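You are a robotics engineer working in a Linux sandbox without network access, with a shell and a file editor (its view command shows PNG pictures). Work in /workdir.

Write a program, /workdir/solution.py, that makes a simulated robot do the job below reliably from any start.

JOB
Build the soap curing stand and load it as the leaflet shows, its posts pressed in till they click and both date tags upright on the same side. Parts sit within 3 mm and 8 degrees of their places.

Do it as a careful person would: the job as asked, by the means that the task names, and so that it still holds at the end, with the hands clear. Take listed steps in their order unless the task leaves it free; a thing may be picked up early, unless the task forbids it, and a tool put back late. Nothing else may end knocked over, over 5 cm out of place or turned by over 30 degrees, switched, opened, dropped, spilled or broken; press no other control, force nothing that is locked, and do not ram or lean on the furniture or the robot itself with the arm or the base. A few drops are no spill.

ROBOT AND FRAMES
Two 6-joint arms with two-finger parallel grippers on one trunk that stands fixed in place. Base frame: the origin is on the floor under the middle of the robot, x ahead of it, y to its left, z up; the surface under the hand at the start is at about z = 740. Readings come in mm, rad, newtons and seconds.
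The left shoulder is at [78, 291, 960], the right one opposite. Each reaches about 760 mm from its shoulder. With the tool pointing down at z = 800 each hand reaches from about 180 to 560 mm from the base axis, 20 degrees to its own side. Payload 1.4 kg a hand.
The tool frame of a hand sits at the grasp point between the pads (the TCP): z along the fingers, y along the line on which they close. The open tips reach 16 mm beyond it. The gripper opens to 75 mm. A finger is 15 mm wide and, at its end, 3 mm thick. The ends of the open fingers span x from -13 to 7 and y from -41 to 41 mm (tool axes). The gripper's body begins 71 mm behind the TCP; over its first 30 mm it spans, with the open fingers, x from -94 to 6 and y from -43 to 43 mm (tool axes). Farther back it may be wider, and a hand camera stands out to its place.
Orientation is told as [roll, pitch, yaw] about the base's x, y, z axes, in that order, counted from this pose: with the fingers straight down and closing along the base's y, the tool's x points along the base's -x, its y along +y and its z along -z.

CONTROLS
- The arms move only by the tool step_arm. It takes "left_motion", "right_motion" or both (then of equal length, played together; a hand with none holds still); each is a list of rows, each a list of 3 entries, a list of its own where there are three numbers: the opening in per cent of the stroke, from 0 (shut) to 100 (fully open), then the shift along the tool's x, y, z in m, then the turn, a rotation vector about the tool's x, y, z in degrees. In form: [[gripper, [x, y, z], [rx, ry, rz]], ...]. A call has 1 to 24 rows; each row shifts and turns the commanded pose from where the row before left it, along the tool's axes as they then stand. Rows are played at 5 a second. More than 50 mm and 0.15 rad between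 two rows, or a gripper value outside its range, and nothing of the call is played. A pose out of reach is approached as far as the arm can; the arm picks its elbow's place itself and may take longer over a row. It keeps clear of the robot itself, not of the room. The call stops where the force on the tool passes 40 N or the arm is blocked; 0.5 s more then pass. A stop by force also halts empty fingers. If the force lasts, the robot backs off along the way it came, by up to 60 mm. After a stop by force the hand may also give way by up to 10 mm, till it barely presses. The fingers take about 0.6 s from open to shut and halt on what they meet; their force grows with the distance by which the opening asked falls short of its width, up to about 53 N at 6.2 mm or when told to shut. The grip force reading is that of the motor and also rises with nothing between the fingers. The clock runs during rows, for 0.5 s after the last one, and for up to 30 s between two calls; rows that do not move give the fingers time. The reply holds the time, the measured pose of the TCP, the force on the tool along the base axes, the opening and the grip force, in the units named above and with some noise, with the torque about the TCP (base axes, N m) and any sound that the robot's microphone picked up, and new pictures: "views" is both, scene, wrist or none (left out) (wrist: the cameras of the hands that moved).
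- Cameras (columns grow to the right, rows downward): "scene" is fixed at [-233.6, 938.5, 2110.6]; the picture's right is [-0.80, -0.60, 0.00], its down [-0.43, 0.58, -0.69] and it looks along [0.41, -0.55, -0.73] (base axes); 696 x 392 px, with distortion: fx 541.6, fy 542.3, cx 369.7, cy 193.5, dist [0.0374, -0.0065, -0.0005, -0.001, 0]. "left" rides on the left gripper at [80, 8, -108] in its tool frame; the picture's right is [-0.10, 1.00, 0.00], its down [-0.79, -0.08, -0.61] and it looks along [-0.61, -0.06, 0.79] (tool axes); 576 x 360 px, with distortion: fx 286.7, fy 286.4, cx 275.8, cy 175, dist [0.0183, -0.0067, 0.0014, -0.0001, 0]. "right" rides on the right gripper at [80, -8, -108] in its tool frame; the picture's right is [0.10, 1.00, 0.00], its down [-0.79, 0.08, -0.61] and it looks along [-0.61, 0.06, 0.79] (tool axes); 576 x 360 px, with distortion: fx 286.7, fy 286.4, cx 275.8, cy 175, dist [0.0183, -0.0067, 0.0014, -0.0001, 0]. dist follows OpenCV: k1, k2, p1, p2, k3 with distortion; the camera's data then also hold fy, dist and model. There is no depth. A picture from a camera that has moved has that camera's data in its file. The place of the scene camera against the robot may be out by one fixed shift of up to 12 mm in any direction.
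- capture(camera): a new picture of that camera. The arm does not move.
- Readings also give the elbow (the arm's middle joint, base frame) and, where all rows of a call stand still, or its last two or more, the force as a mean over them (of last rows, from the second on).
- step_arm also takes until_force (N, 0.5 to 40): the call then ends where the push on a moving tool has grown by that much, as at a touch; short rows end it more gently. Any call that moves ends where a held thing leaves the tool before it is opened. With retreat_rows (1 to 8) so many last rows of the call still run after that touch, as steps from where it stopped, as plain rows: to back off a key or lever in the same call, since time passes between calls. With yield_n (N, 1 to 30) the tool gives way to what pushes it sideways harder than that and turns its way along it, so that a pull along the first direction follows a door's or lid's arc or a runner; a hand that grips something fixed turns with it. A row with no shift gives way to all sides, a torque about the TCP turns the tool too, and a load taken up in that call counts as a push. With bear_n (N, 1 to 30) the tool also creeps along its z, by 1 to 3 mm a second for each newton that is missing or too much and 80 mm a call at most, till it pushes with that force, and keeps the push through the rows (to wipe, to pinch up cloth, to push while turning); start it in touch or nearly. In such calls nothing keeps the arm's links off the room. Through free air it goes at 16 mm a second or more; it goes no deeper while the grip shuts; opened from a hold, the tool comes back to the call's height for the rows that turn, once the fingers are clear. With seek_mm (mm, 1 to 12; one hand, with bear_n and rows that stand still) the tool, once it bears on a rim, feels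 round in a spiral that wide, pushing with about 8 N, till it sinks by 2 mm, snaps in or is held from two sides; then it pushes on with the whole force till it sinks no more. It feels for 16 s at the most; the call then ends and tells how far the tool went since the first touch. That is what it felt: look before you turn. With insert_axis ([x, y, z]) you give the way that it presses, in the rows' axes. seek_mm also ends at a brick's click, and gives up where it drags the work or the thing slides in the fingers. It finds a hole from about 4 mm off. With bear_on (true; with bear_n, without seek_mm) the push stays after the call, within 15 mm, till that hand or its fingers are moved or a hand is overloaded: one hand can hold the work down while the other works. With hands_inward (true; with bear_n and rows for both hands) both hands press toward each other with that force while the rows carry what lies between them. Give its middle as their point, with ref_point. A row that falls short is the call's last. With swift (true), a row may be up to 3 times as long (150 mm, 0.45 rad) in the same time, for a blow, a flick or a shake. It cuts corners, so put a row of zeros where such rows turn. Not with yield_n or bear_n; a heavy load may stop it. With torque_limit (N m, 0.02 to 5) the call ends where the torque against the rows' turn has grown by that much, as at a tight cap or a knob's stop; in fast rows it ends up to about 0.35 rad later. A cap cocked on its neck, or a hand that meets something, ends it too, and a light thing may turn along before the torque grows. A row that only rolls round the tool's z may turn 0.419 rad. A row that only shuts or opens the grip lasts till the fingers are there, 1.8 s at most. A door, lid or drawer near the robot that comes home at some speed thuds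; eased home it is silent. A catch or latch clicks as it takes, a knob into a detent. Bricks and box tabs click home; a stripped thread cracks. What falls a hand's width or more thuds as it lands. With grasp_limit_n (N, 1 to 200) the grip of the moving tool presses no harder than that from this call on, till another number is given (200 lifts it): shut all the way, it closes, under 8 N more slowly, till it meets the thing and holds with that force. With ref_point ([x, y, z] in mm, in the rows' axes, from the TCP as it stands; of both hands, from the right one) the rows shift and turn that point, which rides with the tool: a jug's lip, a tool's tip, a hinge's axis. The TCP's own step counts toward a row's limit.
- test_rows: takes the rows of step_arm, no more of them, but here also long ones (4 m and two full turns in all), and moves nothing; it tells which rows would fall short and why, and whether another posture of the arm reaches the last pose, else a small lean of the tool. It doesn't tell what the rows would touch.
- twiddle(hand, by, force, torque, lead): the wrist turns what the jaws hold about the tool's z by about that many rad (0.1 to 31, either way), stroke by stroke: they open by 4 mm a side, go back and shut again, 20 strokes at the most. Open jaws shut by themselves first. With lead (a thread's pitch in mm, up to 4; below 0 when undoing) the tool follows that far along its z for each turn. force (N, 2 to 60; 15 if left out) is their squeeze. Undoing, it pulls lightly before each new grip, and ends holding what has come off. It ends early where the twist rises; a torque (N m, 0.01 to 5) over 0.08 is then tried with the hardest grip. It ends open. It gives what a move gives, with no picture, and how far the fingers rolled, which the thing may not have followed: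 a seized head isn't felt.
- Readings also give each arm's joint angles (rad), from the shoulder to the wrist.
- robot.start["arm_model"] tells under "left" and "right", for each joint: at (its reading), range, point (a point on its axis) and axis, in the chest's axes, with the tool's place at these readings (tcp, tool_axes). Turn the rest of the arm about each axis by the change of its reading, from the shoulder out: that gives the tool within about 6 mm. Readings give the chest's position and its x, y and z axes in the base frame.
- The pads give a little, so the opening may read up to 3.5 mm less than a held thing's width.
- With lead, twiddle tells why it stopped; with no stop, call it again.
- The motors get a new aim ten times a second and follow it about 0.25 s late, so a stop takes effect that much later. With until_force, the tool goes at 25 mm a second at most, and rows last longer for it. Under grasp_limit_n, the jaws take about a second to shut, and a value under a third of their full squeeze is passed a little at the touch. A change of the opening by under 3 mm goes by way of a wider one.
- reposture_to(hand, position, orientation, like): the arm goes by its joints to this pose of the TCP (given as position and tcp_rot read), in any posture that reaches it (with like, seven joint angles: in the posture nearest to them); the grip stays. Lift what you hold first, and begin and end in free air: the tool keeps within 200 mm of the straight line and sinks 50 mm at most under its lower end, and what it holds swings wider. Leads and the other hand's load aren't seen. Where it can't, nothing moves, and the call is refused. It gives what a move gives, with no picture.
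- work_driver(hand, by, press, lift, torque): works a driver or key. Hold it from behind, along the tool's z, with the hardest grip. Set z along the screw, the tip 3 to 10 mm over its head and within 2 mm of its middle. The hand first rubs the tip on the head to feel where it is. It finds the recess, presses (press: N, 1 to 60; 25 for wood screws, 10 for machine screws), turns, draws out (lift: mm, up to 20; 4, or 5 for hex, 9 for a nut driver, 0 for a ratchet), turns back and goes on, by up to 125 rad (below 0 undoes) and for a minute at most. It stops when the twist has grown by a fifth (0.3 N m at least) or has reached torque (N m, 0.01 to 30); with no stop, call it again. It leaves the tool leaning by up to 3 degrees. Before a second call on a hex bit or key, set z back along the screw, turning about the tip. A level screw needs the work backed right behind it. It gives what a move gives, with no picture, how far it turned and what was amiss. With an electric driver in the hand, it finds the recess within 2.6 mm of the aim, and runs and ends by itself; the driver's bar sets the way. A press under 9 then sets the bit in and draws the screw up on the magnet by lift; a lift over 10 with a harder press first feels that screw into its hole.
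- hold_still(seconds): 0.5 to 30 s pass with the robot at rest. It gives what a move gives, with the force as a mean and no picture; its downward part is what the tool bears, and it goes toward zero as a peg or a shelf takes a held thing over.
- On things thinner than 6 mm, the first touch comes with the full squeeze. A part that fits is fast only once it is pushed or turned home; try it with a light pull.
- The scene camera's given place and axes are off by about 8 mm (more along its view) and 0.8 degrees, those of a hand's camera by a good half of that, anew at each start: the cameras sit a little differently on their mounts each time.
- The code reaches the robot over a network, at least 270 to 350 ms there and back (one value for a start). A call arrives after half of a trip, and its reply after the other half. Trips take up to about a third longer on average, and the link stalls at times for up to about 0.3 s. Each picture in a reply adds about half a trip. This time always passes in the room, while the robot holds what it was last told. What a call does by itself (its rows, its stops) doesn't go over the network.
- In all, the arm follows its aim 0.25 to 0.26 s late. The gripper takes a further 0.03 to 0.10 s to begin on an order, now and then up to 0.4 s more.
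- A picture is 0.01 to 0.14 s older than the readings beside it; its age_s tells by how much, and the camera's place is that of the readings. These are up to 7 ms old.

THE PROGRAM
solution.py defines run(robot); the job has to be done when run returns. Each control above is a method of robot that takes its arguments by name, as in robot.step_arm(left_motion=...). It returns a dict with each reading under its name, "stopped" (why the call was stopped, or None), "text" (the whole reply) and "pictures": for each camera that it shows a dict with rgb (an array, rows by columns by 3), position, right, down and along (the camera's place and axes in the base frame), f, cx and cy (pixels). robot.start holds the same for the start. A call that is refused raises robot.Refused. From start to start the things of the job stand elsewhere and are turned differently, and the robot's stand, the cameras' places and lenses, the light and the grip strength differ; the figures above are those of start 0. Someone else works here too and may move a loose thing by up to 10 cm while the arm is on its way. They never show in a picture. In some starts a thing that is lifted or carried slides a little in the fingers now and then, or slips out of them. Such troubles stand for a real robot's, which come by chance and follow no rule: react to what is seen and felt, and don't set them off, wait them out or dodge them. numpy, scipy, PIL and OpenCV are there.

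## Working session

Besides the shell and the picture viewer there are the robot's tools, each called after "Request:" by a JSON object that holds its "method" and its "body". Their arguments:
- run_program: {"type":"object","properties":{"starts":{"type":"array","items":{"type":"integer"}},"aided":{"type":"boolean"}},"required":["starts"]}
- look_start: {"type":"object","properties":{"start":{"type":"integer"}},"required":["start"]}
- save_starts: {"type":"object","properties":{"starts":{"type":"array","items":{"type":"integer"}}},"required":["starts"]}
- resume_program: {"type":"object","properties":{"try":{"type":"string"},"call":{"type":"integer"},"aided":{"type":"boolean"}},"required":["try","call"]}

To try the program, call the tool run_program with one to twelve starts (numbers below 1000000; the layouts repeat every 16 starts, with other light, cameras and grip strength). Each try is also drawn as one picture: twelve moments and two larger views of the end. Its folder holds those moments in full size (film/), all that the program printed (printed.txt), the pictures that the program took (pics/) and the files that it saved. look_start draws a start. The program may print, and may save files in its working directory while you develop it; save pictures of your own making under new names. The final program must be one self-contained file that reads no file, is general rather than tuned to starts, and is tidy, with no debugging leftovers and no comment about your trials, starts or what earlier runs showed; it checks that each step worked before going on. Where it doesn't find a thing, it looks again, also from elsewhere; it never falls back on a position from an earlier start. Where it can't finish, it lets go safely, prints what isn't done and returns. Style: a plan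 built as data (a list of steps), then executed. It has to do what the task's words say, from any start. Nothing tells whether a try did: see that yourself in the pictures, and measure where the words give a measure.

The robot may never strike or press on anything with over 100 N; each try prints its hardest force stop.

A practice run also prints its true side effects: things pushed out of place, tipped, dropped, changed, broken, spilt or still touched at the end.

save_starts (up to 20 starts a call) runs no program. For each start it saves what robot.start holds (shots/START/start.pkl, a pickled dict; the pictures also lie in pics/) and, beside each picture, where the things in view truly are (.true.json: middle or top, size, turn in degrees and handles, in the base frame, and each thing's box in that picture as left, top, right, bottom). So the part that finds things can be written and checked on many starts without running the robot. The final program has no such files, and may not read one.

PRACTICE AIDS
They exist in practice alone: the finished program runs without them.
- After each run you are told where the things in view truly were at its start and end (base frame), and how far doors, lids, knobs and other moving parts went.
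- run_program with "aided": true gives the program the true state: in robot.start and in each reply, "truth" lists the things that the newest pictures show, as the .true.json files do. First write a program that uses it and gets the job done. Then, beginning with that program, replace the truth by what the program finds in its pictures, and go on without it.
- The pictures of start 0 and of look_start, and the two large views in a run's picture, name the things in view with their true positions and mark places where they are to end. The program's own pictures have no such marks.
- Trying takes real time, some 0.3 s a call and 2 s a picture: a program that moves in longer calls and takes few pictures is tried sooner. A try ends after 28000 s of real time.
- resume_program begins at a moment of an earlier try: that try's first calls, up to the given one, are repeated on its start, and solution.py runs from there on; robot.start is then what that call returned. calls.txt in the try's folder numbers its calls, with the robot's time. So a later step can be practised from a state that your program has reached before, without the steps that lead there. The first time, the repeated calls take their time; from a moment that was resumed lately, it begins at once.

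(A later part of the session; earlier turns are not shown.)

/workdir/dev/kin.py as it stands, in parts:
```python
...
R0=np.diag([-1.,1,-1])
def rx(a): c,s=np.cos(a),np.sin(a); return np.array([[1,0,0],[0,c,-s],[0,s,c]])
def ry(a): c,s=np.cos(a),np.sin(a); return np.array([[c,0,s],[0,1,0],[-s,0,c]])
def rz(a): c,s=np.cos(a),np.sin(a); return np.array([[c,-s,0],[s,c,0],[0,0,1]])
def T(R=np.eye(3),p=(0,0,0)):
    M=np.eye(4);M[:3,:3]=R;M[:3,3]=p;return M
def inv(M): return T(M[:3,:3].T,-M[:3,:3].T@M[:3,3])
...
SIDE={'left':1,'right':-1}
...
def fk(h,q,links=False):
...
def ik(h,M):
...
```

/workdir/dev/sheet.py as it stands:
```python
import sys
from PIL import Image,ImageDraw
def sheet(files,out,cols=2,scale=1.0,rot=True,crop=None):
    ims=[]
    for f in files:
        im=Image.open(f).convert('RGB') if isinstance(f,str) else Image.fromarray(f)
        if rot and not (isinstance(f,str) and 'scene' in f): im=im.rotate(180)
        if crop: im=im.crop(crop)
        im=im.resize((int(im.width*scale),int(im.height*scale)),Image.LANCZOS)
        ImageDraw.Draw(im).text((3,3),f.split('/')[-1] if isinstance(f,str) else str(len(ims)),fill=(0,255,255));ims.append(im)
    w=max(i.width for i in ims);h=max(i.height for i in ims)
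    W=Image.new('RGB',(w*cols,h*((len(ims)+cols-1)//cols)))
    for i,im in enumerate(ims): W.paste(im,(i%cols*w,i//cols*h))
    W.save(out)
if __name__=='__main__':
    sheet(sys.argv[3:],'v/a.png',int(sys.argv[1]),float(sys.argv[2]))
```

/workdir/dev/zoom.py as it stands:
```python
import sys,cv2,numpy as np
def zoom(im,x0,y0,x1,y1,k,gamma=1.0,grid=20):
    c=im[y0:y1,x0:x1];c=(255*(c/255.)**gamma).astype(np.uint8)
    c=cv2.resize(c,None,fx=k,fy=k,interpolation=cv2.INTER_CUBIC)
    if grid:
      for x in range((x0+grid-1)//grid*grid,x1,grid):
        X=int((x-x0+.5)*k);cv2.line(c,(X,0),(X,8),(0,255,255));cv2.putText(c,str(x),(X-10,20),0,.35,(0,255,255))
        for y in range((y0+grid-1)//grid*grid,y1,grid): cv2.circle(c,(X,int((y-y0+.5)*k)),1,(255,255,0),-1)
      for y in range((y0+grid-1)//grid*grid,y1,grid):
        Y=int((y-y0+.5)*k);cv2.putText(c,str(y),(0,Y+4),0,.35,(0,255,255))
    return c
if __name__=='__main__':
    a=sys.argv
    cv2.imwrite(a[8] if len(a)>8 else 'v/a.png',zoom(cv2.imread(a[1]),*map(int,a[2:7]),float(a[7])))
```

View /workdir/v/a.png

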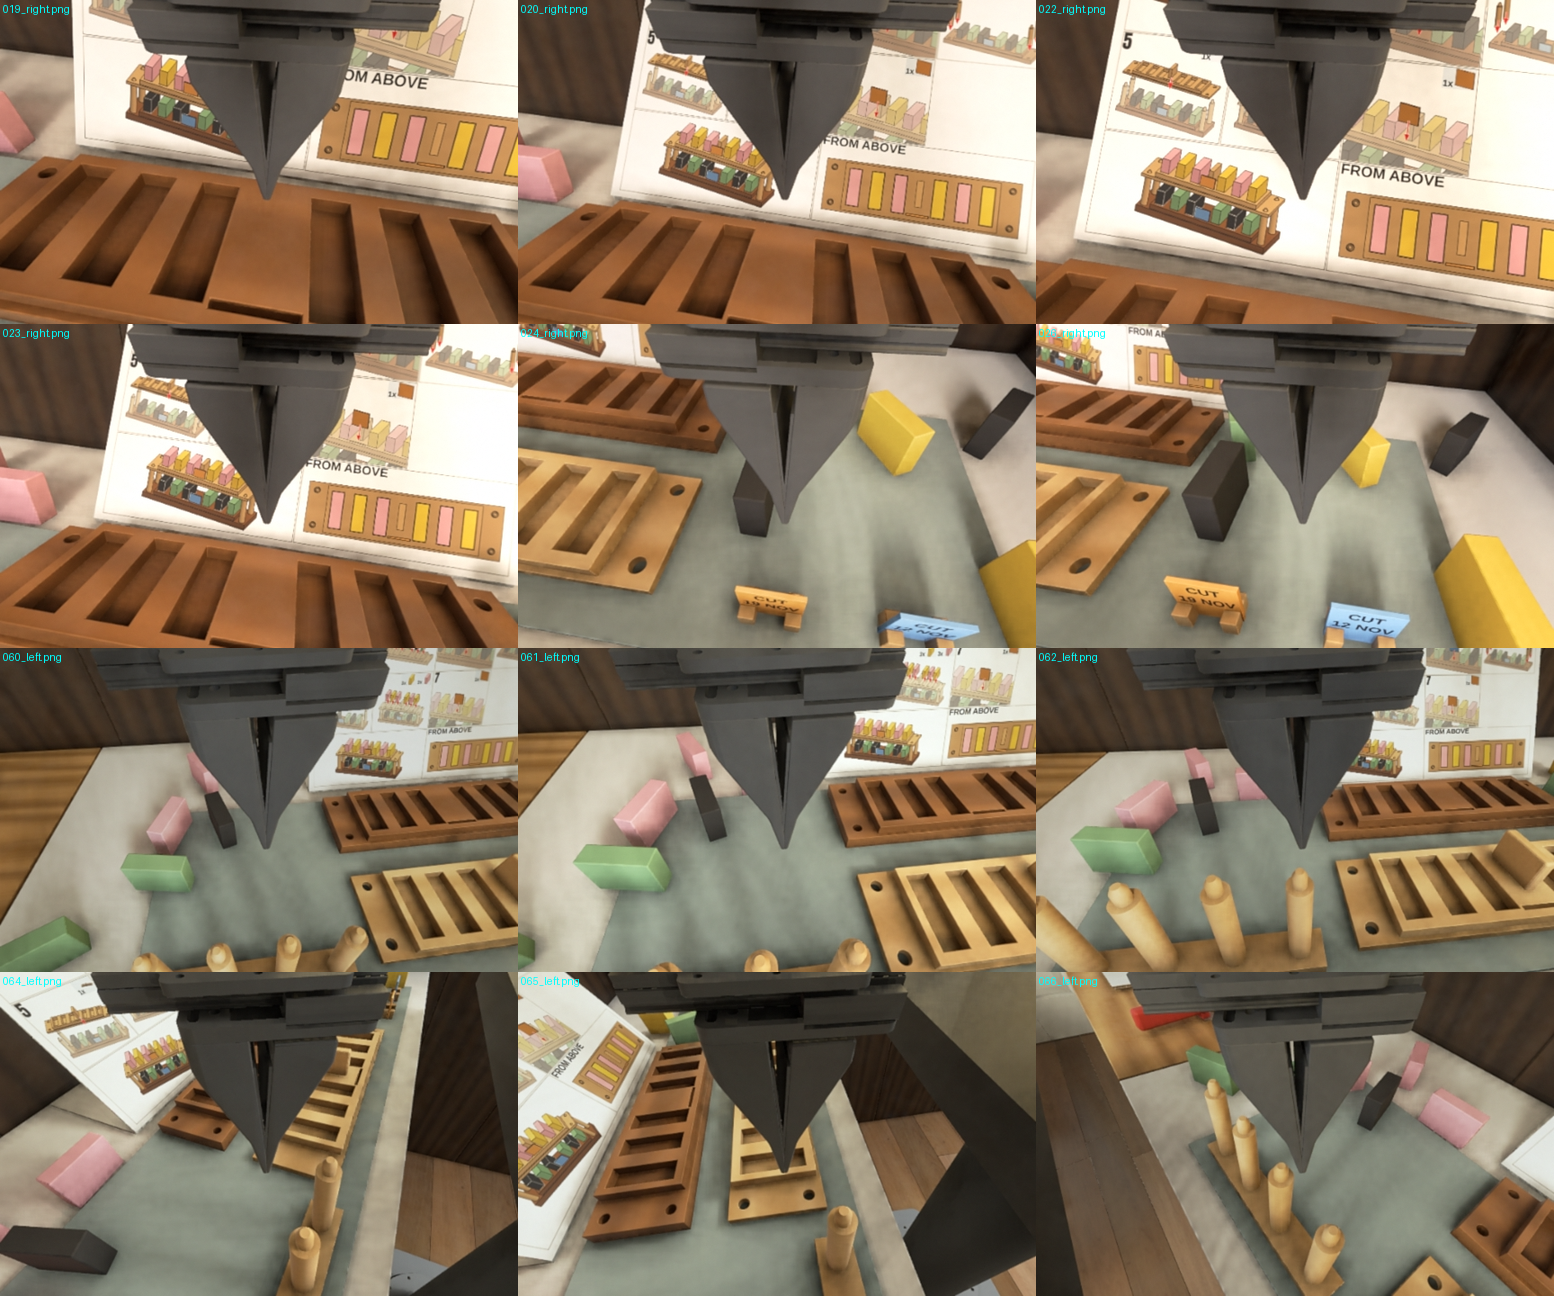

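View /workdir/v/b.png

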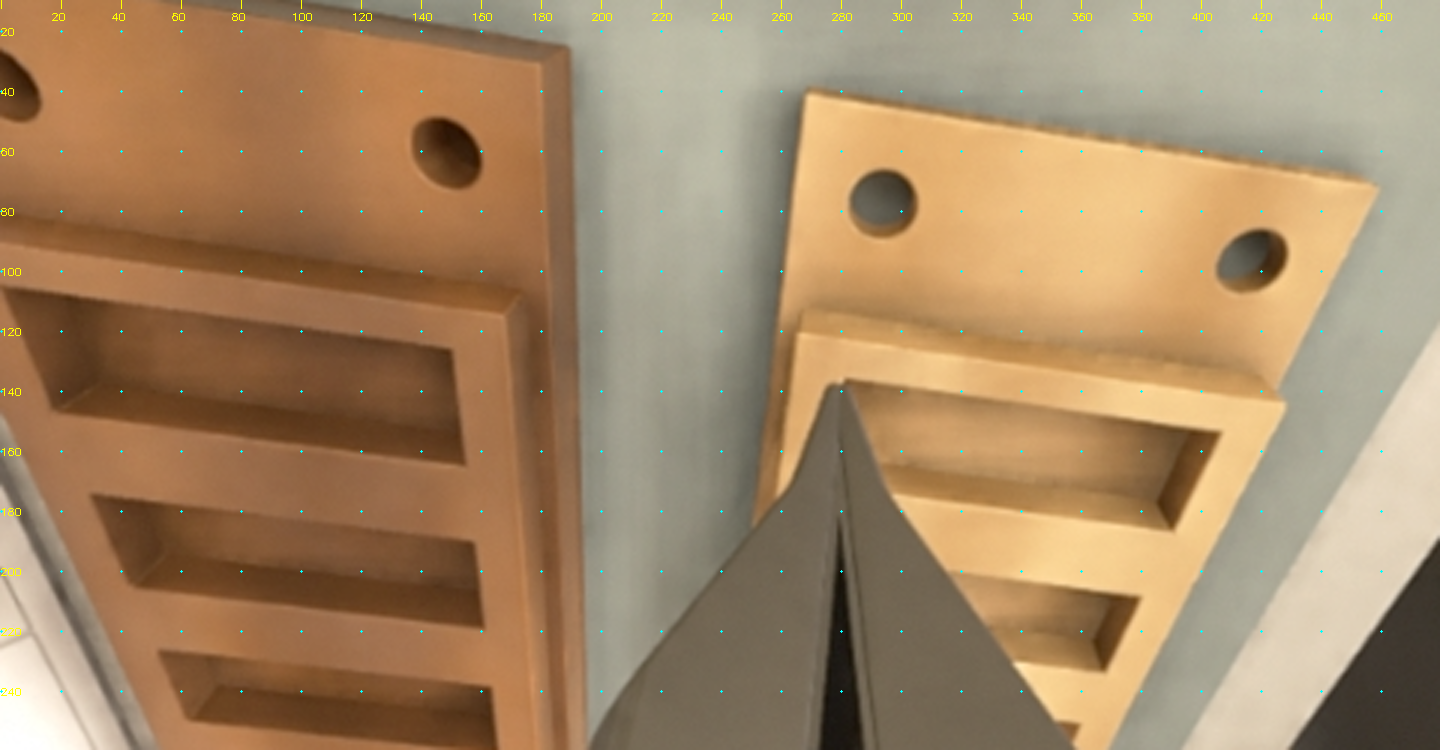

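```bash
cd /workdir; cat > dev/cam.py <<'E'
import numpy as np,cv2,json,pickle,glob
from kin import *
from scipy.optimize import least_squares
np.set_printoptions(precision=2,suppress=True,linewidth=170)
class Cam:
    def __init__(s,p):
        s.rgb=p['rgb'];s.f=np.array([p['f'],p['fy']]);s.c=np.array([p['cx'],p['cy']]);s.k=np.array(p['dist'],float)
        R=np.array([p['right'],p['down'],p['along']]).T;u,_,v=np.linalg.svd(R);s.T=T(u@v,p['position']);s.T0=s.T.copy()
        s.K=np.array([[s.f[0],0,s.c[0]],[0,s.f[1],s.c[1]],[0,0,1]])
    def proj(s,P,M=None):
        M=s.T if M is None else M
        Q=(np.asarray(P,float)-M[:3,3])@M[:3,:3];x=Q[...,0]/Q[...,2];y=Q[...,1]/Q[...,2];r=x*x+y*y;k=s.k
        g=1+k[0]*r+k[1]*r*r
        return np.stack([x*g+2*k[2]*x*y+k[3]*(r+2*x*x),y*g+k[2]*(r+2*y*y)+2*k[3]*x*y],-1)*s.f+s.c
    def ray(s,uv,M=None):
        M=s.T if M is None else M
        n=cv2.undistortPoints(np.array(uv,float).reshape(-1,1,2),s.K,s.k).reshape(-1,2)
        d=np.c_[n,np.ones(len(n))]@M[:3,:3].T;return d/np.linalg.norm(d,axis=1)[:,None]
    def onz(s,uv,z):
        d=s.ray(uv);return s.T[:3,3]+d*((z-s.T[2,3])/d[:,2:])
def load(run,n,h):
    p=json.load(open(f'{run}/pics/{n:03d}_{h}.json'));p['rgb']=cv2.imread(f'{run}/pics/{n:03d}_{h}.png')[...,::-1].copy();return Cam(p)
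def dT(x): return T(Ro.from_rotvec(x[3:6]).as_matrix(),x[:3])
E
cat > dev/m1.py <<'E'
from cam import *
c=load('runs/004_start7',10,'right')
def pts(d):
    hb,hd,td,bl,bw,hx,hy,p1,pp,pw,pl=d
    B=np.array([486,-122,746]);D=np.array([346,-122,746])
    def pk(i,sx,sy,z): return [sx*pl,-(p1+pp*i)+sy*pw,z]
    L=[(D+[50,-178,hd],(808,93)),(D+[-50,-178,hd],(1378,188)),(D+[hx,-hy,hd],(883,203)),(D+[-hx,-hy,hd],(1252,261)),(D+[bw,-bl,td],(797,332)),(D+[-bw,-bl,td],(1286,403)),
    (D+pk(2,1,-1,td),(845,380)),(D+pk(2,-1,-1,td),(1221,432)),(D+pk(2,-1,1,td),(1173,530)),(D+pk(1,-1,-1,td),(1141,597)),(D+pk(1,-1,1,td),(1104,670)),
    (B+[-50,-178,hb],(541,62)),(B+[-50,-178,0],(568,46)),(B+[-hx,-hy,hb],(447,153)),(B+[-bw,-bl,30],(504,315)),(B+[-bw,-bl,hb],(521,293)),
    (B+pk(2,1,-1,30),(5,290)),(B+pk(2,-1,-1,30),(452,350)),(B+pk(2,-1,1,30),(466,465)),(B+pk(2,1,1,30),(52,410)),
    (B+pk(1,1,-1,30),(92,494)),(B+pk(1,-1,-1,30),(474,542)),(B+pk(1,-1,1,30),(484,628)),(B+pk(1,1,1,30),(130,585)),(B+pk(0,1,-1,30),(160,651)),(B+pk(0,-1,-1,30),(493,686)),(B+pk(0,1,1,30),(188,720))]
    return np.array([a for a,b in L]),np.array([b for a,b in L])/3-.5+[0,10]
def res(x):
    P,U=pts(x[6:]);return (c.proj(P,c.T0@dT(x))-U).ravel()
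r=least_squares(res,[0]*6+[18,8,20,141,45,32,162,42,40,12.5,36.5]);print(r.x,np.degrees(r.x[3:6]),np.abs(r.fun).max(),r.fun.std())
E
python3 dev/m1.py
```

```text
[ -5.56   9.41   5.12   0.04   0.01  -0.06  19.16   7.89  20.04 140.85  45.47  34.22 162.36  36.27  42.43  11.71  36.11] [ 2.46  0.43 -3.28] 1.8089169407540169 0.5408599790722891
```

```bash
cd /workdir; python3 - <<'E'
import cv2,numpy as np,sys
sys.path.insert(0,'dev')
from zoom import zoom
a=cv2.imread('runs/003_start0/pics/008_right.png');b=cv2.imread('runs/004_start7/pics/022_right.png')
cv2.imwrite('v/a.png',np.vstack([zoom(a,40,120,520,360,3,.6),zoom(b,40,120,520,360,3,.6)]))
E
```

```text
(no output)
```

View /workdir/v/a.png

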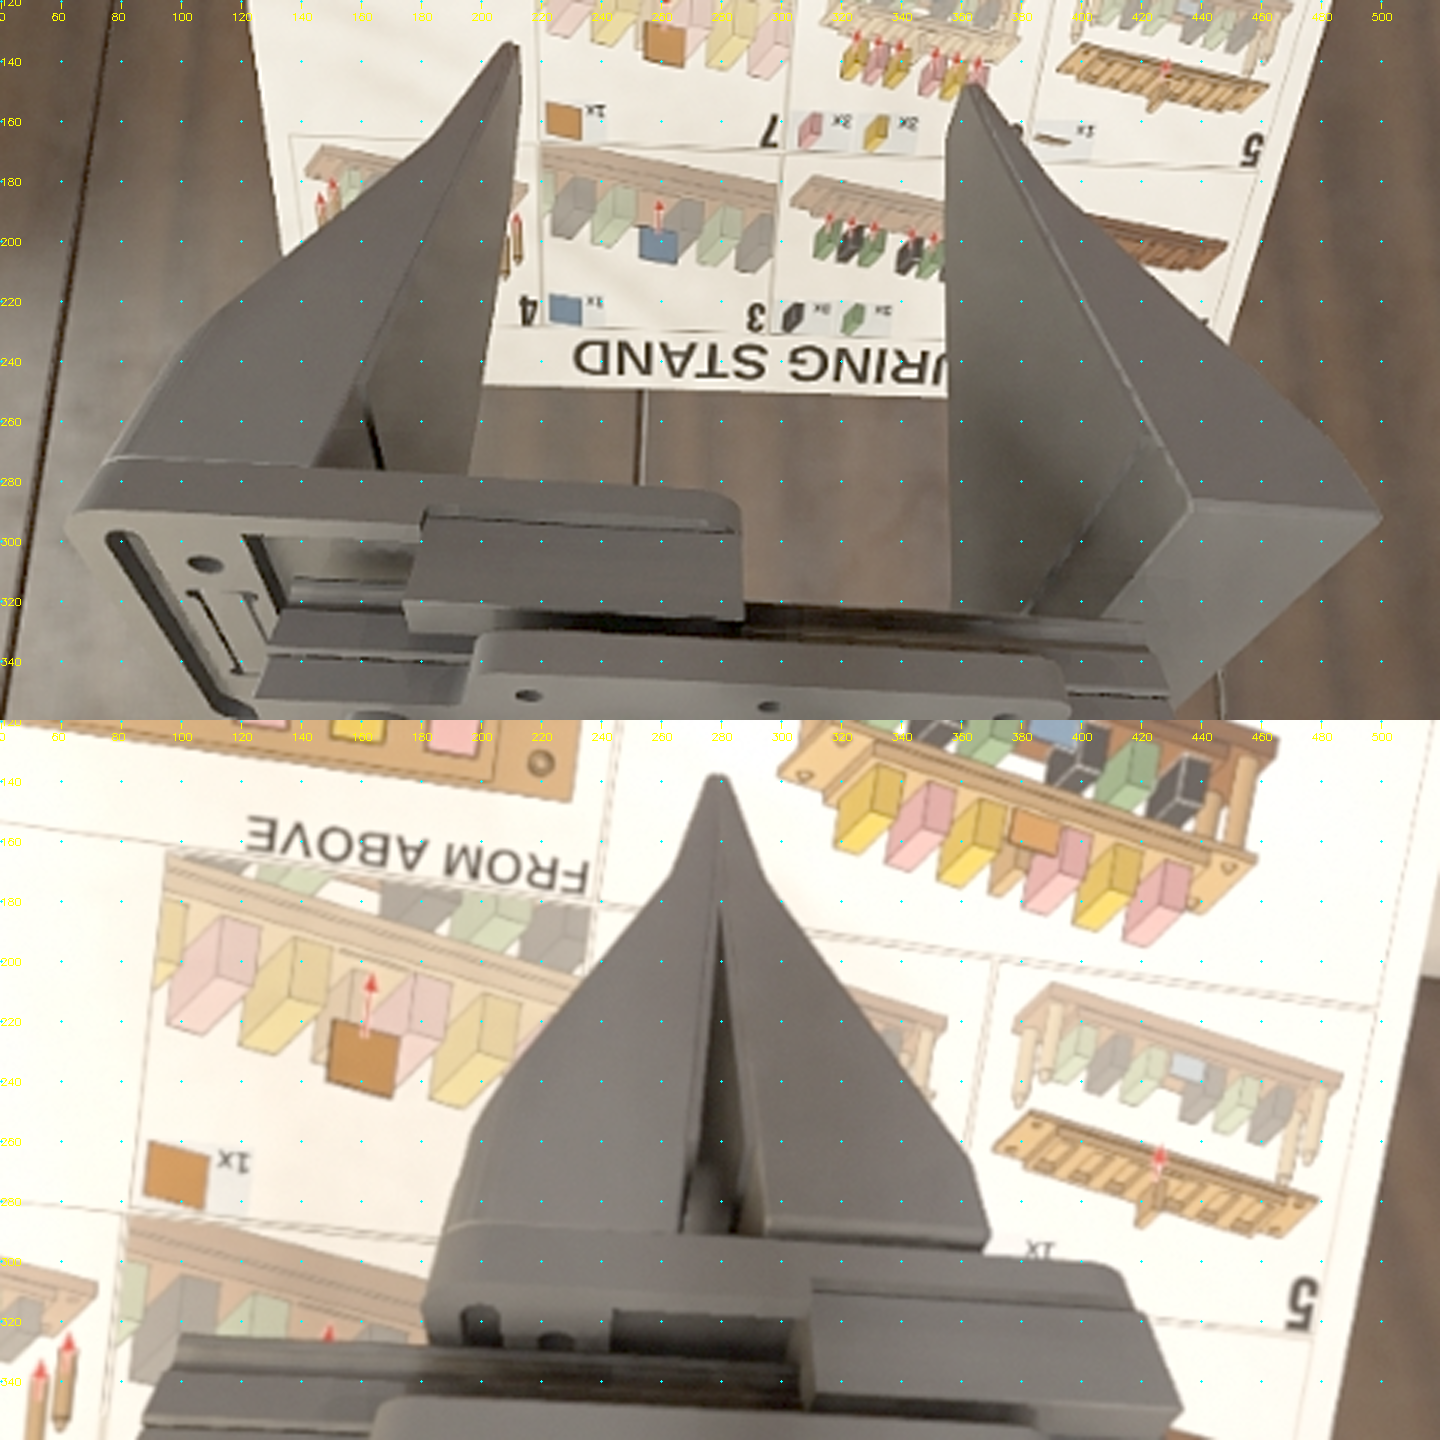

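```bash
cd /workdir; python3 - <<'E'
import cv2,numpy as np,sys
sys.path.insert(0,'dev')
from zoom import zoom
a=cv2.imread('runs/003_start0/pics/023_right.png');b=cv2.imread('runs/003_start0/pics/024_right.png')
cv2.imwrite('v/a.png',np.vstack([zoom(a,40,120,520,360,3,.5),zoom(b,40,120,520,360,3,.5)]))
E
```

```text
(no output)
```

View /workdir/v/a.png

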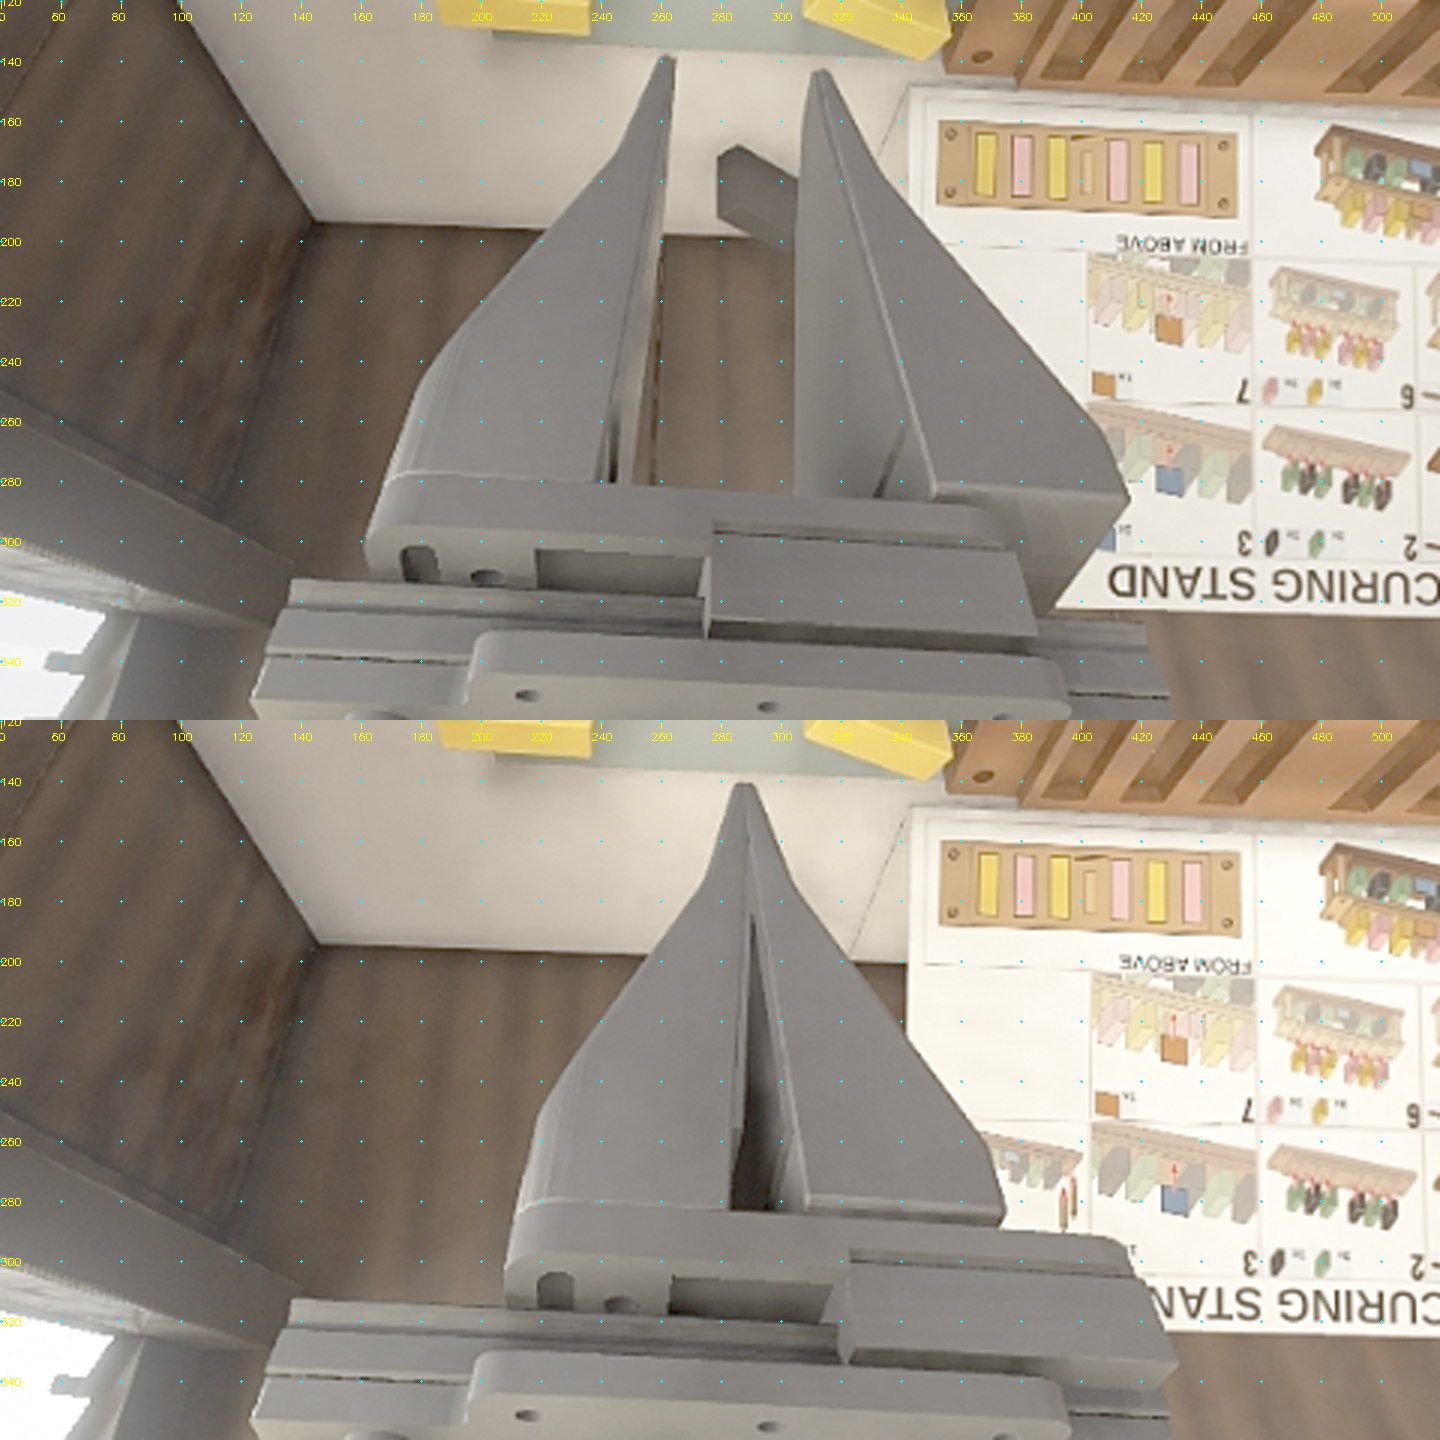

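```bash
cd /workdir; cat > dev/m2.py <<'E'
from cam import *
c=load('runs/003_start0',23,'right')
R=np.array([[.1,1,0],[-.79,.08,-.61],[-.61,.06,.79]]).T
st,log=pickle.load(open('runs/003_start0/log.pkl','rb'))
for h in SIDE:
    Ms=[]
    for l in log:
        r=l[3]
        if h in r['pictures']:
            M=fk(h,np.delete(r[h+'_joint angles'],2));a=r[h+'_tcp_rot'];M=T(rz(a[2])@ry(a[1])@rx(a[0])@R0,r[h+'_position']);Ms.append(inv(M)@Cam(r['pictures'][h]).T)
    Ms=np.array(Ms);print(h);print(np.array2string(Ms.mean(0),precision=4));print(np.array2string(Ms.std(0),precision=4))
    if h=='right': c.T=Ms.mean(0)
W=[74.5,22.9,0]
for n,s,U in [('tip',-1,[(510,41),(667,55),(740,62)]),('k1',-1,[(418,145),(615,157),(703,163)]),('k2',-1,[(200,325),(428,367),(540,390)]),('base',-1,[(65,520),(365,540),(505,552)]),
 ('tip',1,[(972,84),(823,69),(750,62)]),('k1',1,[(1060,188),(880,173),(797,166)]),('k2',1,[(1335,443),(1103,432),(988,425)]),('base',1,[(1383,519),(1131,500),(1007,494)]),('in',1,[(1192,512),(935,497),(808,490)]),('farknee',1,[(946,140),(803,125)])]:
    U=np.array(U)/3-.5+[40,120]
    r=least_squares(lambda x:(c.proj([x+[0,s*w/2,0] for w in W[:len(U)]])-U).ravel(),[0,0,0.]);print(n,s,r.x,r.fun)
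E
python3 dev/m2.py
```

```text
left
[[  -0.0969   -0.7865   -0.6099   79.8025]
 [   0.9953   -0.0758   -0.0604    7.7832]
 [   0.0013   -0.6129    0.7902 -108.133 ]
 [   0.        0.        0.        1.    ]]
[[0.0007 0.0005 0.0006 0.1963]
 [0.0001 0.0008 0.0008 0.1815]
 [0.0009 0.0006 0.0004 0.1983]
 [0.     0.     0.     0.    ]]
right
[[   0.0986   -0.7865   -0.6096   79.9359]
 [   0.9951    0.0786    0.0595   -7.687 ]
 [   0.0011   -0.6125    0.7905 -108.1305]
 [   0.        0.        0.        1.    ]]
[[0.0006 0.0004 0.0005 0.2579]
 [0.0001 0.0004 0.0009 0.1835]
 [0.0008 0.0005 0.0004 0.1456]
 [0.     0.     0.     0.    ]]
tip -1 [ 8.    4.21 13.99] [-0.21  0.15  0.67  0.09 -0.45 -0.24]
k1 -1 [ 10.12  -1.79 -17.33] [-0.04 -0.87  0.35  0.31 -0.31  0.57]
k2 -1 [  0.16 -19.49 -44.86] [-1.08  7.97  2.15 -1.3  -1.03 -6.87]
base -1 [  4.59 -18.81 -67.99] [-0.6   2.    1.74 -0.07 -1.13 -1.99]
tip 1 [ 7.64  6.42 14.3 ] [ 0.32 -0.54 -0.89  0.09  0.56  0.45]
k1 1 [  8.71  11.57 -14.19] [ 0.1  -0.16 -0.28 -0.    0.18  0.16]
k2 1 [  7.2   28.92 -53.54] [ 0.4   1.17 -1.47 -0.55  1.07 -0.61]
base 1 [  7.95  28.23 -62.05] [ 0.48 -0.4  -1.45  0.42  0.97 -0.03]
in 1 [  7.32   9.15 -62.45] [ 0.47  0.33 -1.53 -0.14  1.06 -0.19]
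farknee 1 [-5.47  5.86 16.27] [ 0.04 -0.54 -0.04  0.53]
```

```bash
cd /workdir; cat > dev/edge.py <<'E'
from cam import *
def seg(a,b,step=4,gap=1.5):
    a=np.array(a,float);b=np.array(b,float);L=np.linalg.norm(b-a);n=max(1,int(round(step[0] if isinstance(step,tuple) else L/step)))
    t=(b-a)/L;s=(np.arange(n)+.5)/n
    return np.c_[a+t*(gap+s*(L-2*gap))[:,None],np.tile(t,(n,1))]
def rect(x0,x1,y0,y1,z,nx,ny):
    return [seg((x0,y0,z),(x1,y0,z),(nx,)),seg((x0,y1,z),(x1,y1,z),(nx,)),seg((x0,y0,z),(x0,y1,z),(ny,)),seg((x1,y0,z),(x1,y1,z),(ny,))]
def circ(x,y,z,r,n=12):
    a=np.arange(n)*2*np.pi/n;return np.c_[x+r*np.cos(a),y+r*np.sin(a),0*a+z,-np.sin(a),np.cos(a),0*a]
def blocked(o,P,lo,hi):
    d=o-P
    with np.errstate(divide='ignore',invalid='ignore'):
        a=(lo-P)/d;b=(hi-P)/d
    t0=np.minimum(a,b).max(1);t1=np.maximum(a,b).min(1);return (t1>np.maximum(t0,0))&(t0<1)
def prep(c):
    if not hasattr(c,'im'): c.im=cv2.GaussianBlur(np.log(c.rgb.astype(np.float32)+12),(0,0),.7)
    return c.im
def match(c,uv,n,r):
    im=prep(c);s=np.arange(-r-1,r+1.01,.5,dtype=np.float32);t=n[:,::-1]*[1,-1]
    acc=0
    for k in (-1.3,0,1.3):
        Q=(uv[:,None]+n[:,None]*s[None,:,None]+k*t[:,None]).astype(np.float32)
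        acc=acc+cv2.remap(im,Q[...,0],Q[...,1],cv2.INTER_LINEAR,borderMode=cv2.BORDER_REPLICATE)/3
    g=np.linalg.norm(acc[:,2:]-acc[:,:-2],axis=2);s=s[1:-1]
    pk=(g[:,1:-1]>=g[:,:-2])&(g[:,1:-1]>g[:,2:])
    sc=np.where(pk,np.sqrt(g[:,1:-1])*np.exp(-.5*(s[1:-1]/(r*.8))**2),0);i=sc.argmax(1)+1;k=np.arange(len(i))
    a,b,d=g[k,i-1],g[k,i],g[k,i+1];off=s[i]+.25*(a-d)/np.minimum(a-2*b+d,-1e-6)
    return off,np.where(sc.max(1)>0,b,0)
def normals(c,E,M=None):
    uv=c.proj(E[:,:3],M);t=c.proj(E[:,:3]+E[:,3:6]*.5,M)-uv;t/=np.linalg.norm(t,axis=1)[:,None]+1e-9;return uv,t[:,::-1]*[-1,1]
def draw(c,uv,k=2,col=(0,255,255),im=None):
    if im is None: im=cv2.resize(c.rgb,None,fx=k,fy=k,interpolation=cv2.INTER_CUBIC)
    for u in uv:
        if np.all(np.abs(u)<3000): cv2.circle(im,tuple(int(v) for v in np.round((u+.5)*k-.5)),1 if k>2 else 0,col,-1)
    return im
E
cat > dev/m3.py <<'E'
from edge import *
from sheet import sheet
names='hb hd td bl bw hx hy p1 pp pw pl hr hrd sx sw sl pd pdd bw2 hl hw'.split()
d0=np.array([18.5,8,20,141,45.5,34,162,37,42.4,11.7,36.1,6,6,-40,2,21,12,12,45.5,25,5])
def model(d,deck):
    hb,hd,td,bl,bw,hx,hy,p1,pp,pw,pl,hr,hrd,sx,sw,sl,pd,pdd,bw2,hl,hw=d
    h,t=(hd,td) if deck else (hb,30)
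    E=rect(-50,50,-178,178,h,14,40)+rect(-50,50,-178,178,0,7,20)+rect(-bw2,bw,-bl,bl,t,14,40)+rect(-bw2,bw,-bl,bl,h,7,20)+rect(sx-sw,sx+sw,-sl,sl,t,1,10)
    for s in (-1,1):
        for i in range(3): E+=rect(-pl,pl,s*(p1+pp*i)-pw,s*(p1+pp*i)+pw,t,12,5)
        for u in (-1,1): E.append(circ(u*hx,s*hy,h,hrd if deck else hr))
    if deck: E+=rect(-hl,hl,-hw,hw,58,8,1)
    E=np.vstack(E);n=len(E);F=[];z=t-(pdd if deck else pd)
    for s in (-1,1):
        for i in range(3): F+=rect(-pl,pl,s*(p1+pp*i)-pw,s*(p1+pp*i)+pw,z,6,3)
    E=np.vstack([E]+F)
    return E,n,h,t
O=[np.array([486,-122,746.]),np.array([346,-122,746.])]
def world(d):
    L=[]
    for k in (0,1):
        E=model(d,k)[0];E[:,:3]+=O[k];L.append(E)
    return np.vstack(L)
def vis(c,d):
    o=c.T[:3,3];V=[]
    for k in (0,1):
        E,n,h,t=model(d,k);P=E[:,:3];oo=o-O[k];e=.3
        v=~(blocked(oo,P,np.array([-50,-178,0])+e,np.array([50,178,h])-e)|blocked(oo,P,np.array([-d[18],-d[3],0])+e,np.array([d[4],d[3],t])-e))
        Q=P[n:]+(oo-P[n:])*((t-P[n:,2])/(oo[2]-P[n:,2]))[:,None]
        cy=np.repeat([s*(d[7]+d[8]*i) for s in (-1,1) for i in range(3)],18)
        v[n:]=(abs(Q[:,0])<d[10]-2)&(abs(Q[:,1]-cy)<d[9]-2)
        v&=~blocked(o-O[1],P+O[k]-O[1],np.array([-d[19]+1,-d[20]+1,0]),np.array([d[19]-1,d[20]-1,57]))
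        V.append(v)
    v=np.concatenate(V);E=world(d);uv=c.proj(E[:,:3])
    v&=((E[:,:3]-o)@c.T[:3,2]>30)&(uv[:,0]>4)&(uv[:,0]<571)&(uv[:,1]>4)&(uv[:,1]<355)
    v&=~((uv[:,1]>128)&(abs(uv[:,0]-279)<15+(uv[:,1]-135)*.62))&(uv[:,1]<285)
    return v
run='runs/004_start7'
C=[load(run,n,'right') for n in (3,5,6,7,8,10,11,12,14,15,16,18,19,20,23)]
for c in C: c.T=c.T0@dT(np.array([-5.5,9.4,5.1,.04,.01,-.06]))
def coarse(c,d):
    best=(0,None);im=prep(c);gx=cv2.Sobel(im,-1,1,0);gy=cv2.Sobel(im,-1,0,1)
    G=[cv2.GaussianBlur(np.minimum(np.linalg.norm(gx*np.cos(a)+gy*np.sin(a),axis=2)-np.linalg.norm(gx*np.sin(a)-gy*np.cos(a),axis=2),.6).clip(0),(0,0),1.2) for a in np.arange(8)*np.pi/8]
    G=np.pad(np.array(G),((0,0),(60,60),(60,60)));E=world(d)[vis(c,d)][::2];r=np.arange(-24,25,2)
    for rot in np.radians([-3,-2,-1,0,1,2,3]):
      for dz in (-12,-6,0,6,12):
        M=c.T@dT(np.array([0,0,dz,0,0,rot]));uv,n=normals(c,E,M);b=np.round(np.arctan2(n[:,1],n[:,0])/np.pi*8).astype(int)%8;u=np.round(uv).astype(int).clip([-30,-30],[600,390])+60
        S=G[b[:,None,None],u[:,1,None,None]+r[None,:,None],u[:,0,None,None]+r[None,None,:]].sum(0);j,i=np.unravel_index(S.argmax(),S.shape)
        if S.max()>best[0]: best=(S.max(),M@dT(np.array([0,0,0,r[j]/287,-r[i]/287,0])))
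    c.T=best[1]
for c in C: coarse(c,d0)
d=d0.copy()
for it,r in enumerate([6,6,5,4,4,3,3,2,2,2,2]):
    E=world(d);dE=[(world(d+np.eye(len(d))[k]*.01)-E)[:,:3]/.01 for k in range(len(d))]
    rows=[];bs=[];N=len(C)*6+len(d);errs=[]
    for ci,c in enumerate(C):
        v=vis(c,d);uv,n=normals(c,E[v]);off,g=match(c,uv,n,r)
        J=np.zeros((v.sum(),N))
        for k in range(6):
            e=np.zeros(6);e[k]=.01 if k<3 else 1e-4;J[:,ci*6+k]=((c.proj(E[v,:3],c.T@dT(e))-uv)*n).sum(1)/e[k]
        if it>=2:
            for k in range(len(d)): J[:,len(C)*6+k]=((c.proj(E[v,:3]+dE[k][v]*.01)-uv)*n).sum(1)/.01
        w=np.minimum(g/.06,1)/np.sqrt(1+(off/(r/4))**2)*(g>.015)
        rows.append(J*w[:,None]);bs.append(off*w);errs.append(np.median(abs(off[g>.03])))
    A=np.vstack(rows);x=np.linalg.solve(A.T@A+1e-2*np.eye(N),A.T@np.concatenate(bs))
    for ci,c in enumerate(C): c.T=c.T@dT(x[ci*6:ci*6+6])
    d+=x[len(C)*6:]
print(np.array(errs));print({k:round(float(v),2) for k,v in zip(names,d)})
for c in C:
    D=inv(c.T0)@c.T;print(c.T0[:3,3],D[:3,3],np.degrees(Ro.from_matrix(D[:3,:3]).as_rotvec()))
pickle.dump([(c.T0,c.T) for c in C],open('v/ba.pkl','wb'))
sheet([draw(c,c.proj(world(d)[vis(c,d),:3]),3) [:800] for c in (C[4],C[7],C[11],C[6])],'v/a.png',2,.5,rot=False)
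E
python3 dev/m3.py
```

```text
[0.17 0.16 0.3  0.16 0.23 0.19 0.2  0.46 0.4  0.26 0.25 0.16 0.14 0.11 0.11]
{'hb': 18.14, 'hd': 7.76, 'td': 19.65, 'bl': 141.14, 'bw': 45.86, 'hx': 34.04, 'hy': 162.21, 'p1': 36.09, 'pp': 42.55, 'pw': 12.22, 'pl': 36.18, 'hr': 5.26, 'hrd': 5.91, 'sx': -38.04, 'sw': 0.0, 'sl': 20.81, 'pd': 11.03, 'pdd': 10.97, 'bw2': 46.2, 'hl': 25.04, 'hw': 5.3}
[ 319.1 -130.7 1008.2] [-0.05 -1.93  6.29] [-1.54  0.06 -3.81]
[ 319.2 -130.3  949.3] [-0.17 -1.14  7.42] [-1.47  0.08 -3.84]
[ 330.1 -129.5  950.1] [ 0.3  -1.29  8.98] [-1.71 -0.02 -3.95]
[ 300.  -266.7  907.6] [-2.05  0.72  7.36] [-0.78  0.02 -3.67]
[ 329.2 -321.5  907.8] [-2.87  4.7   6.71] [ 0.72 -0.37 -3.88]
[ 387.6 -340.1  907.2] [-5.19  8.89  5.33] [ 2.38  0.35 -3.43]
[ 344.7 -280.   936.4] [-4.38  7.76  6.62] [ 1.83 -0.08 -4.  ]
[ 400.2 -257.3  917.9] [-3.89  6.04  6.95] [ 1.11  1.06 -3.36]
[ 430.2 -256.8  918.9] [-1.81  9.19  8.54] [ 2.16  0.81 -3.73]
[ 448.9 -311.   917.4] [-1.22  3.89  6.17] [ 0.62 -0.57 -3.85]
[ 507.  -277.   902.4] [-5.02  7.19  6.15] [ 2.44  0.48 -3.37]
[ 381.5 -129.9  931.1] [-1.31 -0.16  7.1 ] [-1.15 -0.03 -3.66]
[ 402.7 -127.6  904.2] [ 0.44 -0.1   6.12] [-1.09  0.21 -3.79]
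[ 361.8 -129.9  914.5] [-1.42  0.64  6.12] [-1.06  0.07 -3.6 ]
[ 361.1 -130.2  913.8] [-1.19  0.65  5.7 ] [-1.09  0.14 -3.62]
```

View /workdir/v/a.png

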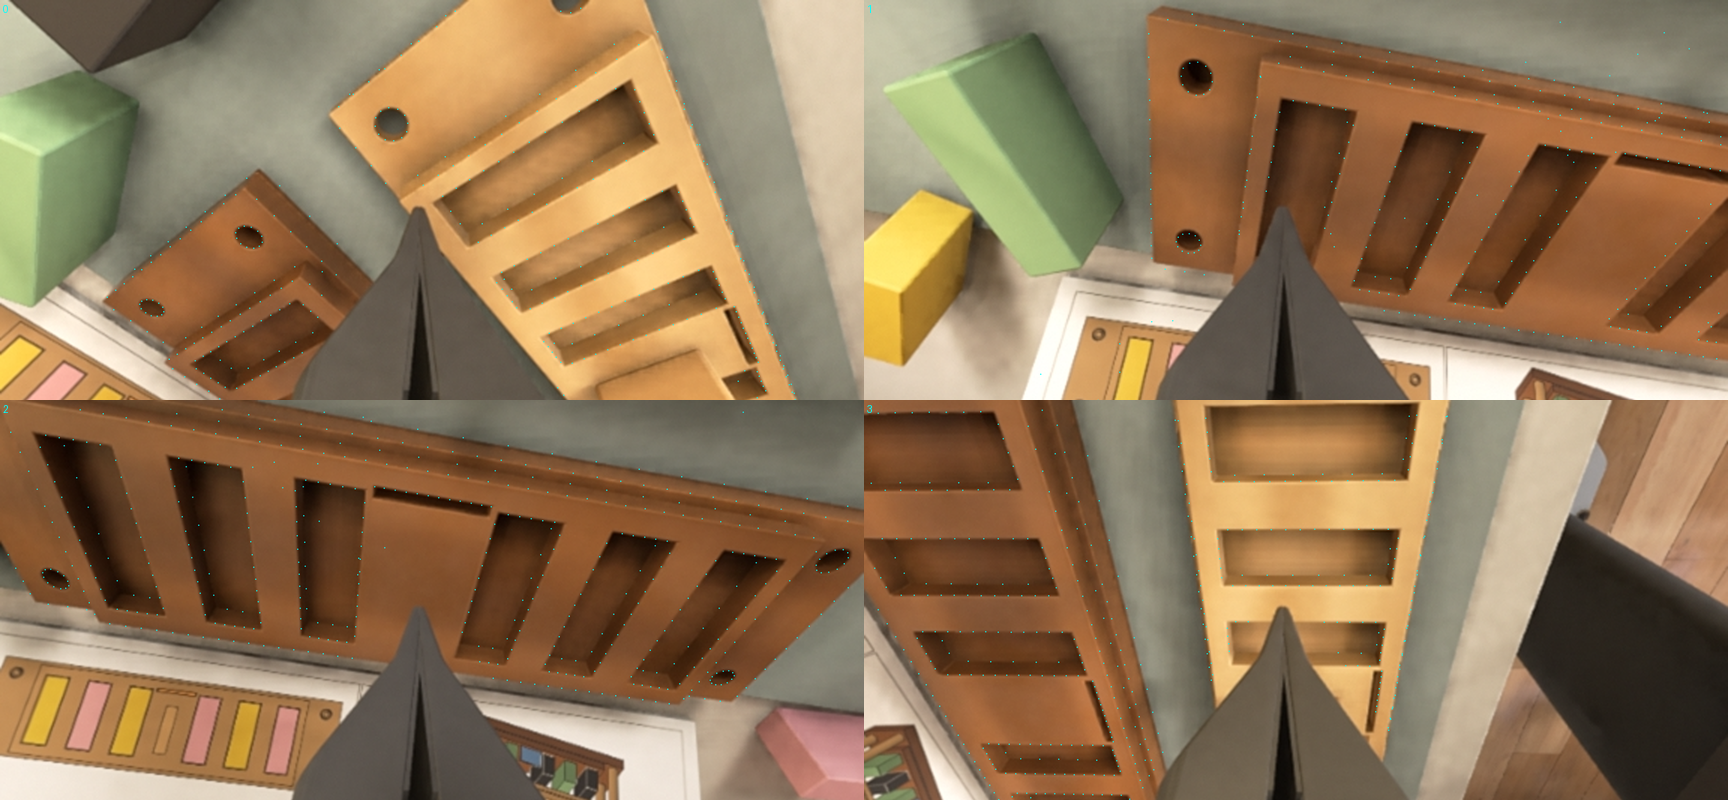

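```bash
cd /workdir; python3 - <<'E'
import re
s=open('dev/edge.py').read()
s=s.replace("cv2.GaussianBlur(np.log(c.rgb.astype(np.float32)+12),(0,0),.7)","cv2.GaussianBlur(c.rgb.astype(np.float32),(0,0),.6)")
s=s.replace("    g=np.linalg.norm(acc[:,2:]-acc[:,:-2],axis=2);s=s[1:-1]","    g=np.linalg.norm(acc[:,2:]-acc[:,:-2],axis=2)/(acc.mean((1,2))[:,None]+15);s=s[1:-1]")
open('dev/edge.py','w').write(s)
s=open('dev/m3.py').read()
s=s.replace("[18.5,8,20,141,45.5,34,162,37,42.4,11.7,36.1,6,6,-40,2,21,12,12,45.5,25,5]","[18,8,20,141,46,34,162,36,42.5,12.2,36.2,5.3,5.9,-36,2,21,12,12,46,25,5]").replace("im=prep(c);gx","im=np.log(prep(c)+12);gx")
s=s.replace("if it>=2:","if it>=5:")
open('dev/m3.py','w').write(s)
E
python3 dev/m3.py | head -2
cat > dev/m4.py <<'E'
from cam import *
B=pickle.load(open('v/ba.pkl','rb'))
MC=T(np.array([[.0986,-.7865,-.6096],[.9951,.0786,.0595],[.0011,-.6125,.7905]]),[80,-7.7,-108.1]);u,_,v=np.linalg.svd(MC[:3,:3]);MC[:3,:3]=u@v
Q=[ik('right',a@inv(MC))[0] for a,b in B]
def grav(h,q):
    M,L=fk(h,q,True);pts=[((L[1][0]+L[2][0])/2,1.5,1),((L[2][0]+L[3][0])/2,1.,2),(L[3][0],.4,3),(L[4][0],.4,3),(M[:3,3]-44*M[:3,0]-100*M[:3,2],.8,5)]
    return np.array([sum(np.cross(p-L[j][0],[0,0,-9.81e-3*m])@L[j][1] for p,m,k in pts if k>=j) for j in range(6)])
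G=[grav('right',q) for q in Q]
for useg in (0,1):
    def res(x):
        o=[]
        for q,g,(a,b) in zip(Q,G,B):
            D=inv(fk('right',q+np.radians(x[:6]+useg*x[12:18]*g))@MC@dT(np.r_[x[6:9],np.radians(x[9:12])]))@b;o.append(np.r_[D[:3,3],3*np.degrees(Ro.from_matrix(D[:3,:3]).as_rotvec())])
        return np.r_[np.ravel(o),x[:6]*.1,x[6:9]*.15,x[9:12]*1,x[12:]*.3]
    r=least_squares(res,np.zeros(18));print(r.x);print(r.fun[:len(B)*6].reshape(-1,6))
print(np.array(G))
E
python3 dev/m4.py
```

```text
[0.13 0.16 0.23 0.15 0.19 0.2  0.18 0.43 0.57 0.3  0.23 0.46 0.47 0.1  0.1 ]
{'hb': 18.12, 'hd': 7.61, 'td': 19.59, 'bl': 141.06, 'bw': 45.87, 'hx': 34.06, 'hy': 162.19, 'p1': 36.02, 'pp': 42.55, 'pw': 12.3, 'pl': 36.34, 'hr': 5.42, 'hrd': 6.03, 'sx': -36.19, 'sw': 2.05, 'sl': 20.88, 'pd': 11.25, 'pdd': 11.11, 'bw2': 46.22, 'hl': 24.93, 'hw': 5.16}
[ 0.84 -0.48  0.7  -1.09  1.91 -2.21  0.2   3.67  6.59  0.83 -0.29 -0.28  0.    0.    0.    0.    0.    0.  ]
[[ 2.32 -2.82 -1.29 -2.8  -0.93 -0.5 ]
 [ 2.16 -2.11 -0.03 -2.65 -0.86 -0.59]
 [ 2.46 -2.32  1.23 -3.7  -0.87 -0.58]
 [ 0.88 -1.6  -0.09 -2.18 -0.19  0.54]
 [ 0.38 -0.9   0.2  -1.71 -0.96  0.15]
 [-0.34  0.75  0.07 -0.6  -0.87 -0.09]
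 [-0.41  1.03  0.72 -0.58 -0.85 -0.75]
 [-2.37  1.55 -0.86  2.07  2.82  1.19]
 [-2.04  7.7   1.4   8.81  3.21  0.39]
 [-3.28  0.25  0.03  2.02  2.69  2.5 ]
 [ 0.54 -2.19 -0.51 -0.16 -0.94  0.28]
 [ 0.37  1.68 -2.38  1.18 -2.43 -0.41]
 [-1.27  3.47  2.71  4.27  2.16 -0.15]
 [ 0.16 -2.21 -0.31 -1.79 -1.14 -1.01]
 [ 0.43 -2.19 -0.74 -1.91 -0.94 -1.07]]
[ 0.82 -0.78 -0.16 -0.98  1.97 -2.22  0.56  3.04  7.62  0.87 -0.19 -0.23  0.    0.01  0.18  0.29 -1.89  0.  ]
[[ 2.33 -2.47 -1.27 -2.75 -1.08 -0.64]
 [ 2.09 -2.07 -0.11 -2.49 -1.04 -0.75]
 [ 2.22 -2.35  1.1  -3.33 -1.26 -0.88]
 [ 0.76 -2.09 -0.5  -1.67 -0.28  0.43]
 [ 0.54 -1.27  0.1  -1.46 -0.75  0.26]
 [ 0.    0.49  0.47 -0.79 -0.49  0.15]
 [-0.44  0.89  0.84 -0.57 -0.61 -0.6 ]
 [-2.46  1.59 -0.85  2.1   2.71  1.09]
 [-2.12  7.83  1.42  8.73  3.1   0.3 ]
 [-3.58  0.39  0.21  1.88  2.6   2.42]
 [-0.04 -2.25 -0.71  0.04 -1.17  0.11]
 [ 0.43  1.81 -2.38  1.07 -2.48 -0.44]
 [-1.13  3.58  2.7   4.04  2.21 -0.1 ]
 [ 0.58 -2.01 -0.2  -2.19 -0.86 -0.67]
 [ 0.85 -2.   -0.64 -2.31 -0.66 -0.74]]
[[ 0.   10.16  5.14 -0.    0.   -0.  ]
 [ 0.   10.31  4.9   0.    0.    0.  ]
 [ 0.   11.02  4.71 -0.21  0.03 -0.  ]
 [ 0.    8.86  4.25 -0.01  0.   -0.  ]
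 [ 0.    8.63  4.22 -0.    0.    0.  ]
 [ 0.    7.83  4.05 -0.    0.   -0.  ]
 [ 0.    7.62  4.37 -0.01  0.   -0.  ]
 [ 0.   11.71  4.97  0.01  0.    0.  ]
 [ 0.   12.6   5.13  0.01 -0.    0.  ]
 [ 0.   12.1   5.02 -0.01  0.   -0.  ]
 [ 0.   11.5   5.    0.07  0.08  0.  ]
 [ 0.   11.84  5.18  0.11 -0.01 -0.  ]
 [ 0.   12.25  5.27  0.22 -0.03  0.  ]
 [ 0.   10.15  5.37  0.54 -0.08 -0.  ]
 [ 0.   10.14  5.36  0.53 -0.08 -0.  ]]
```

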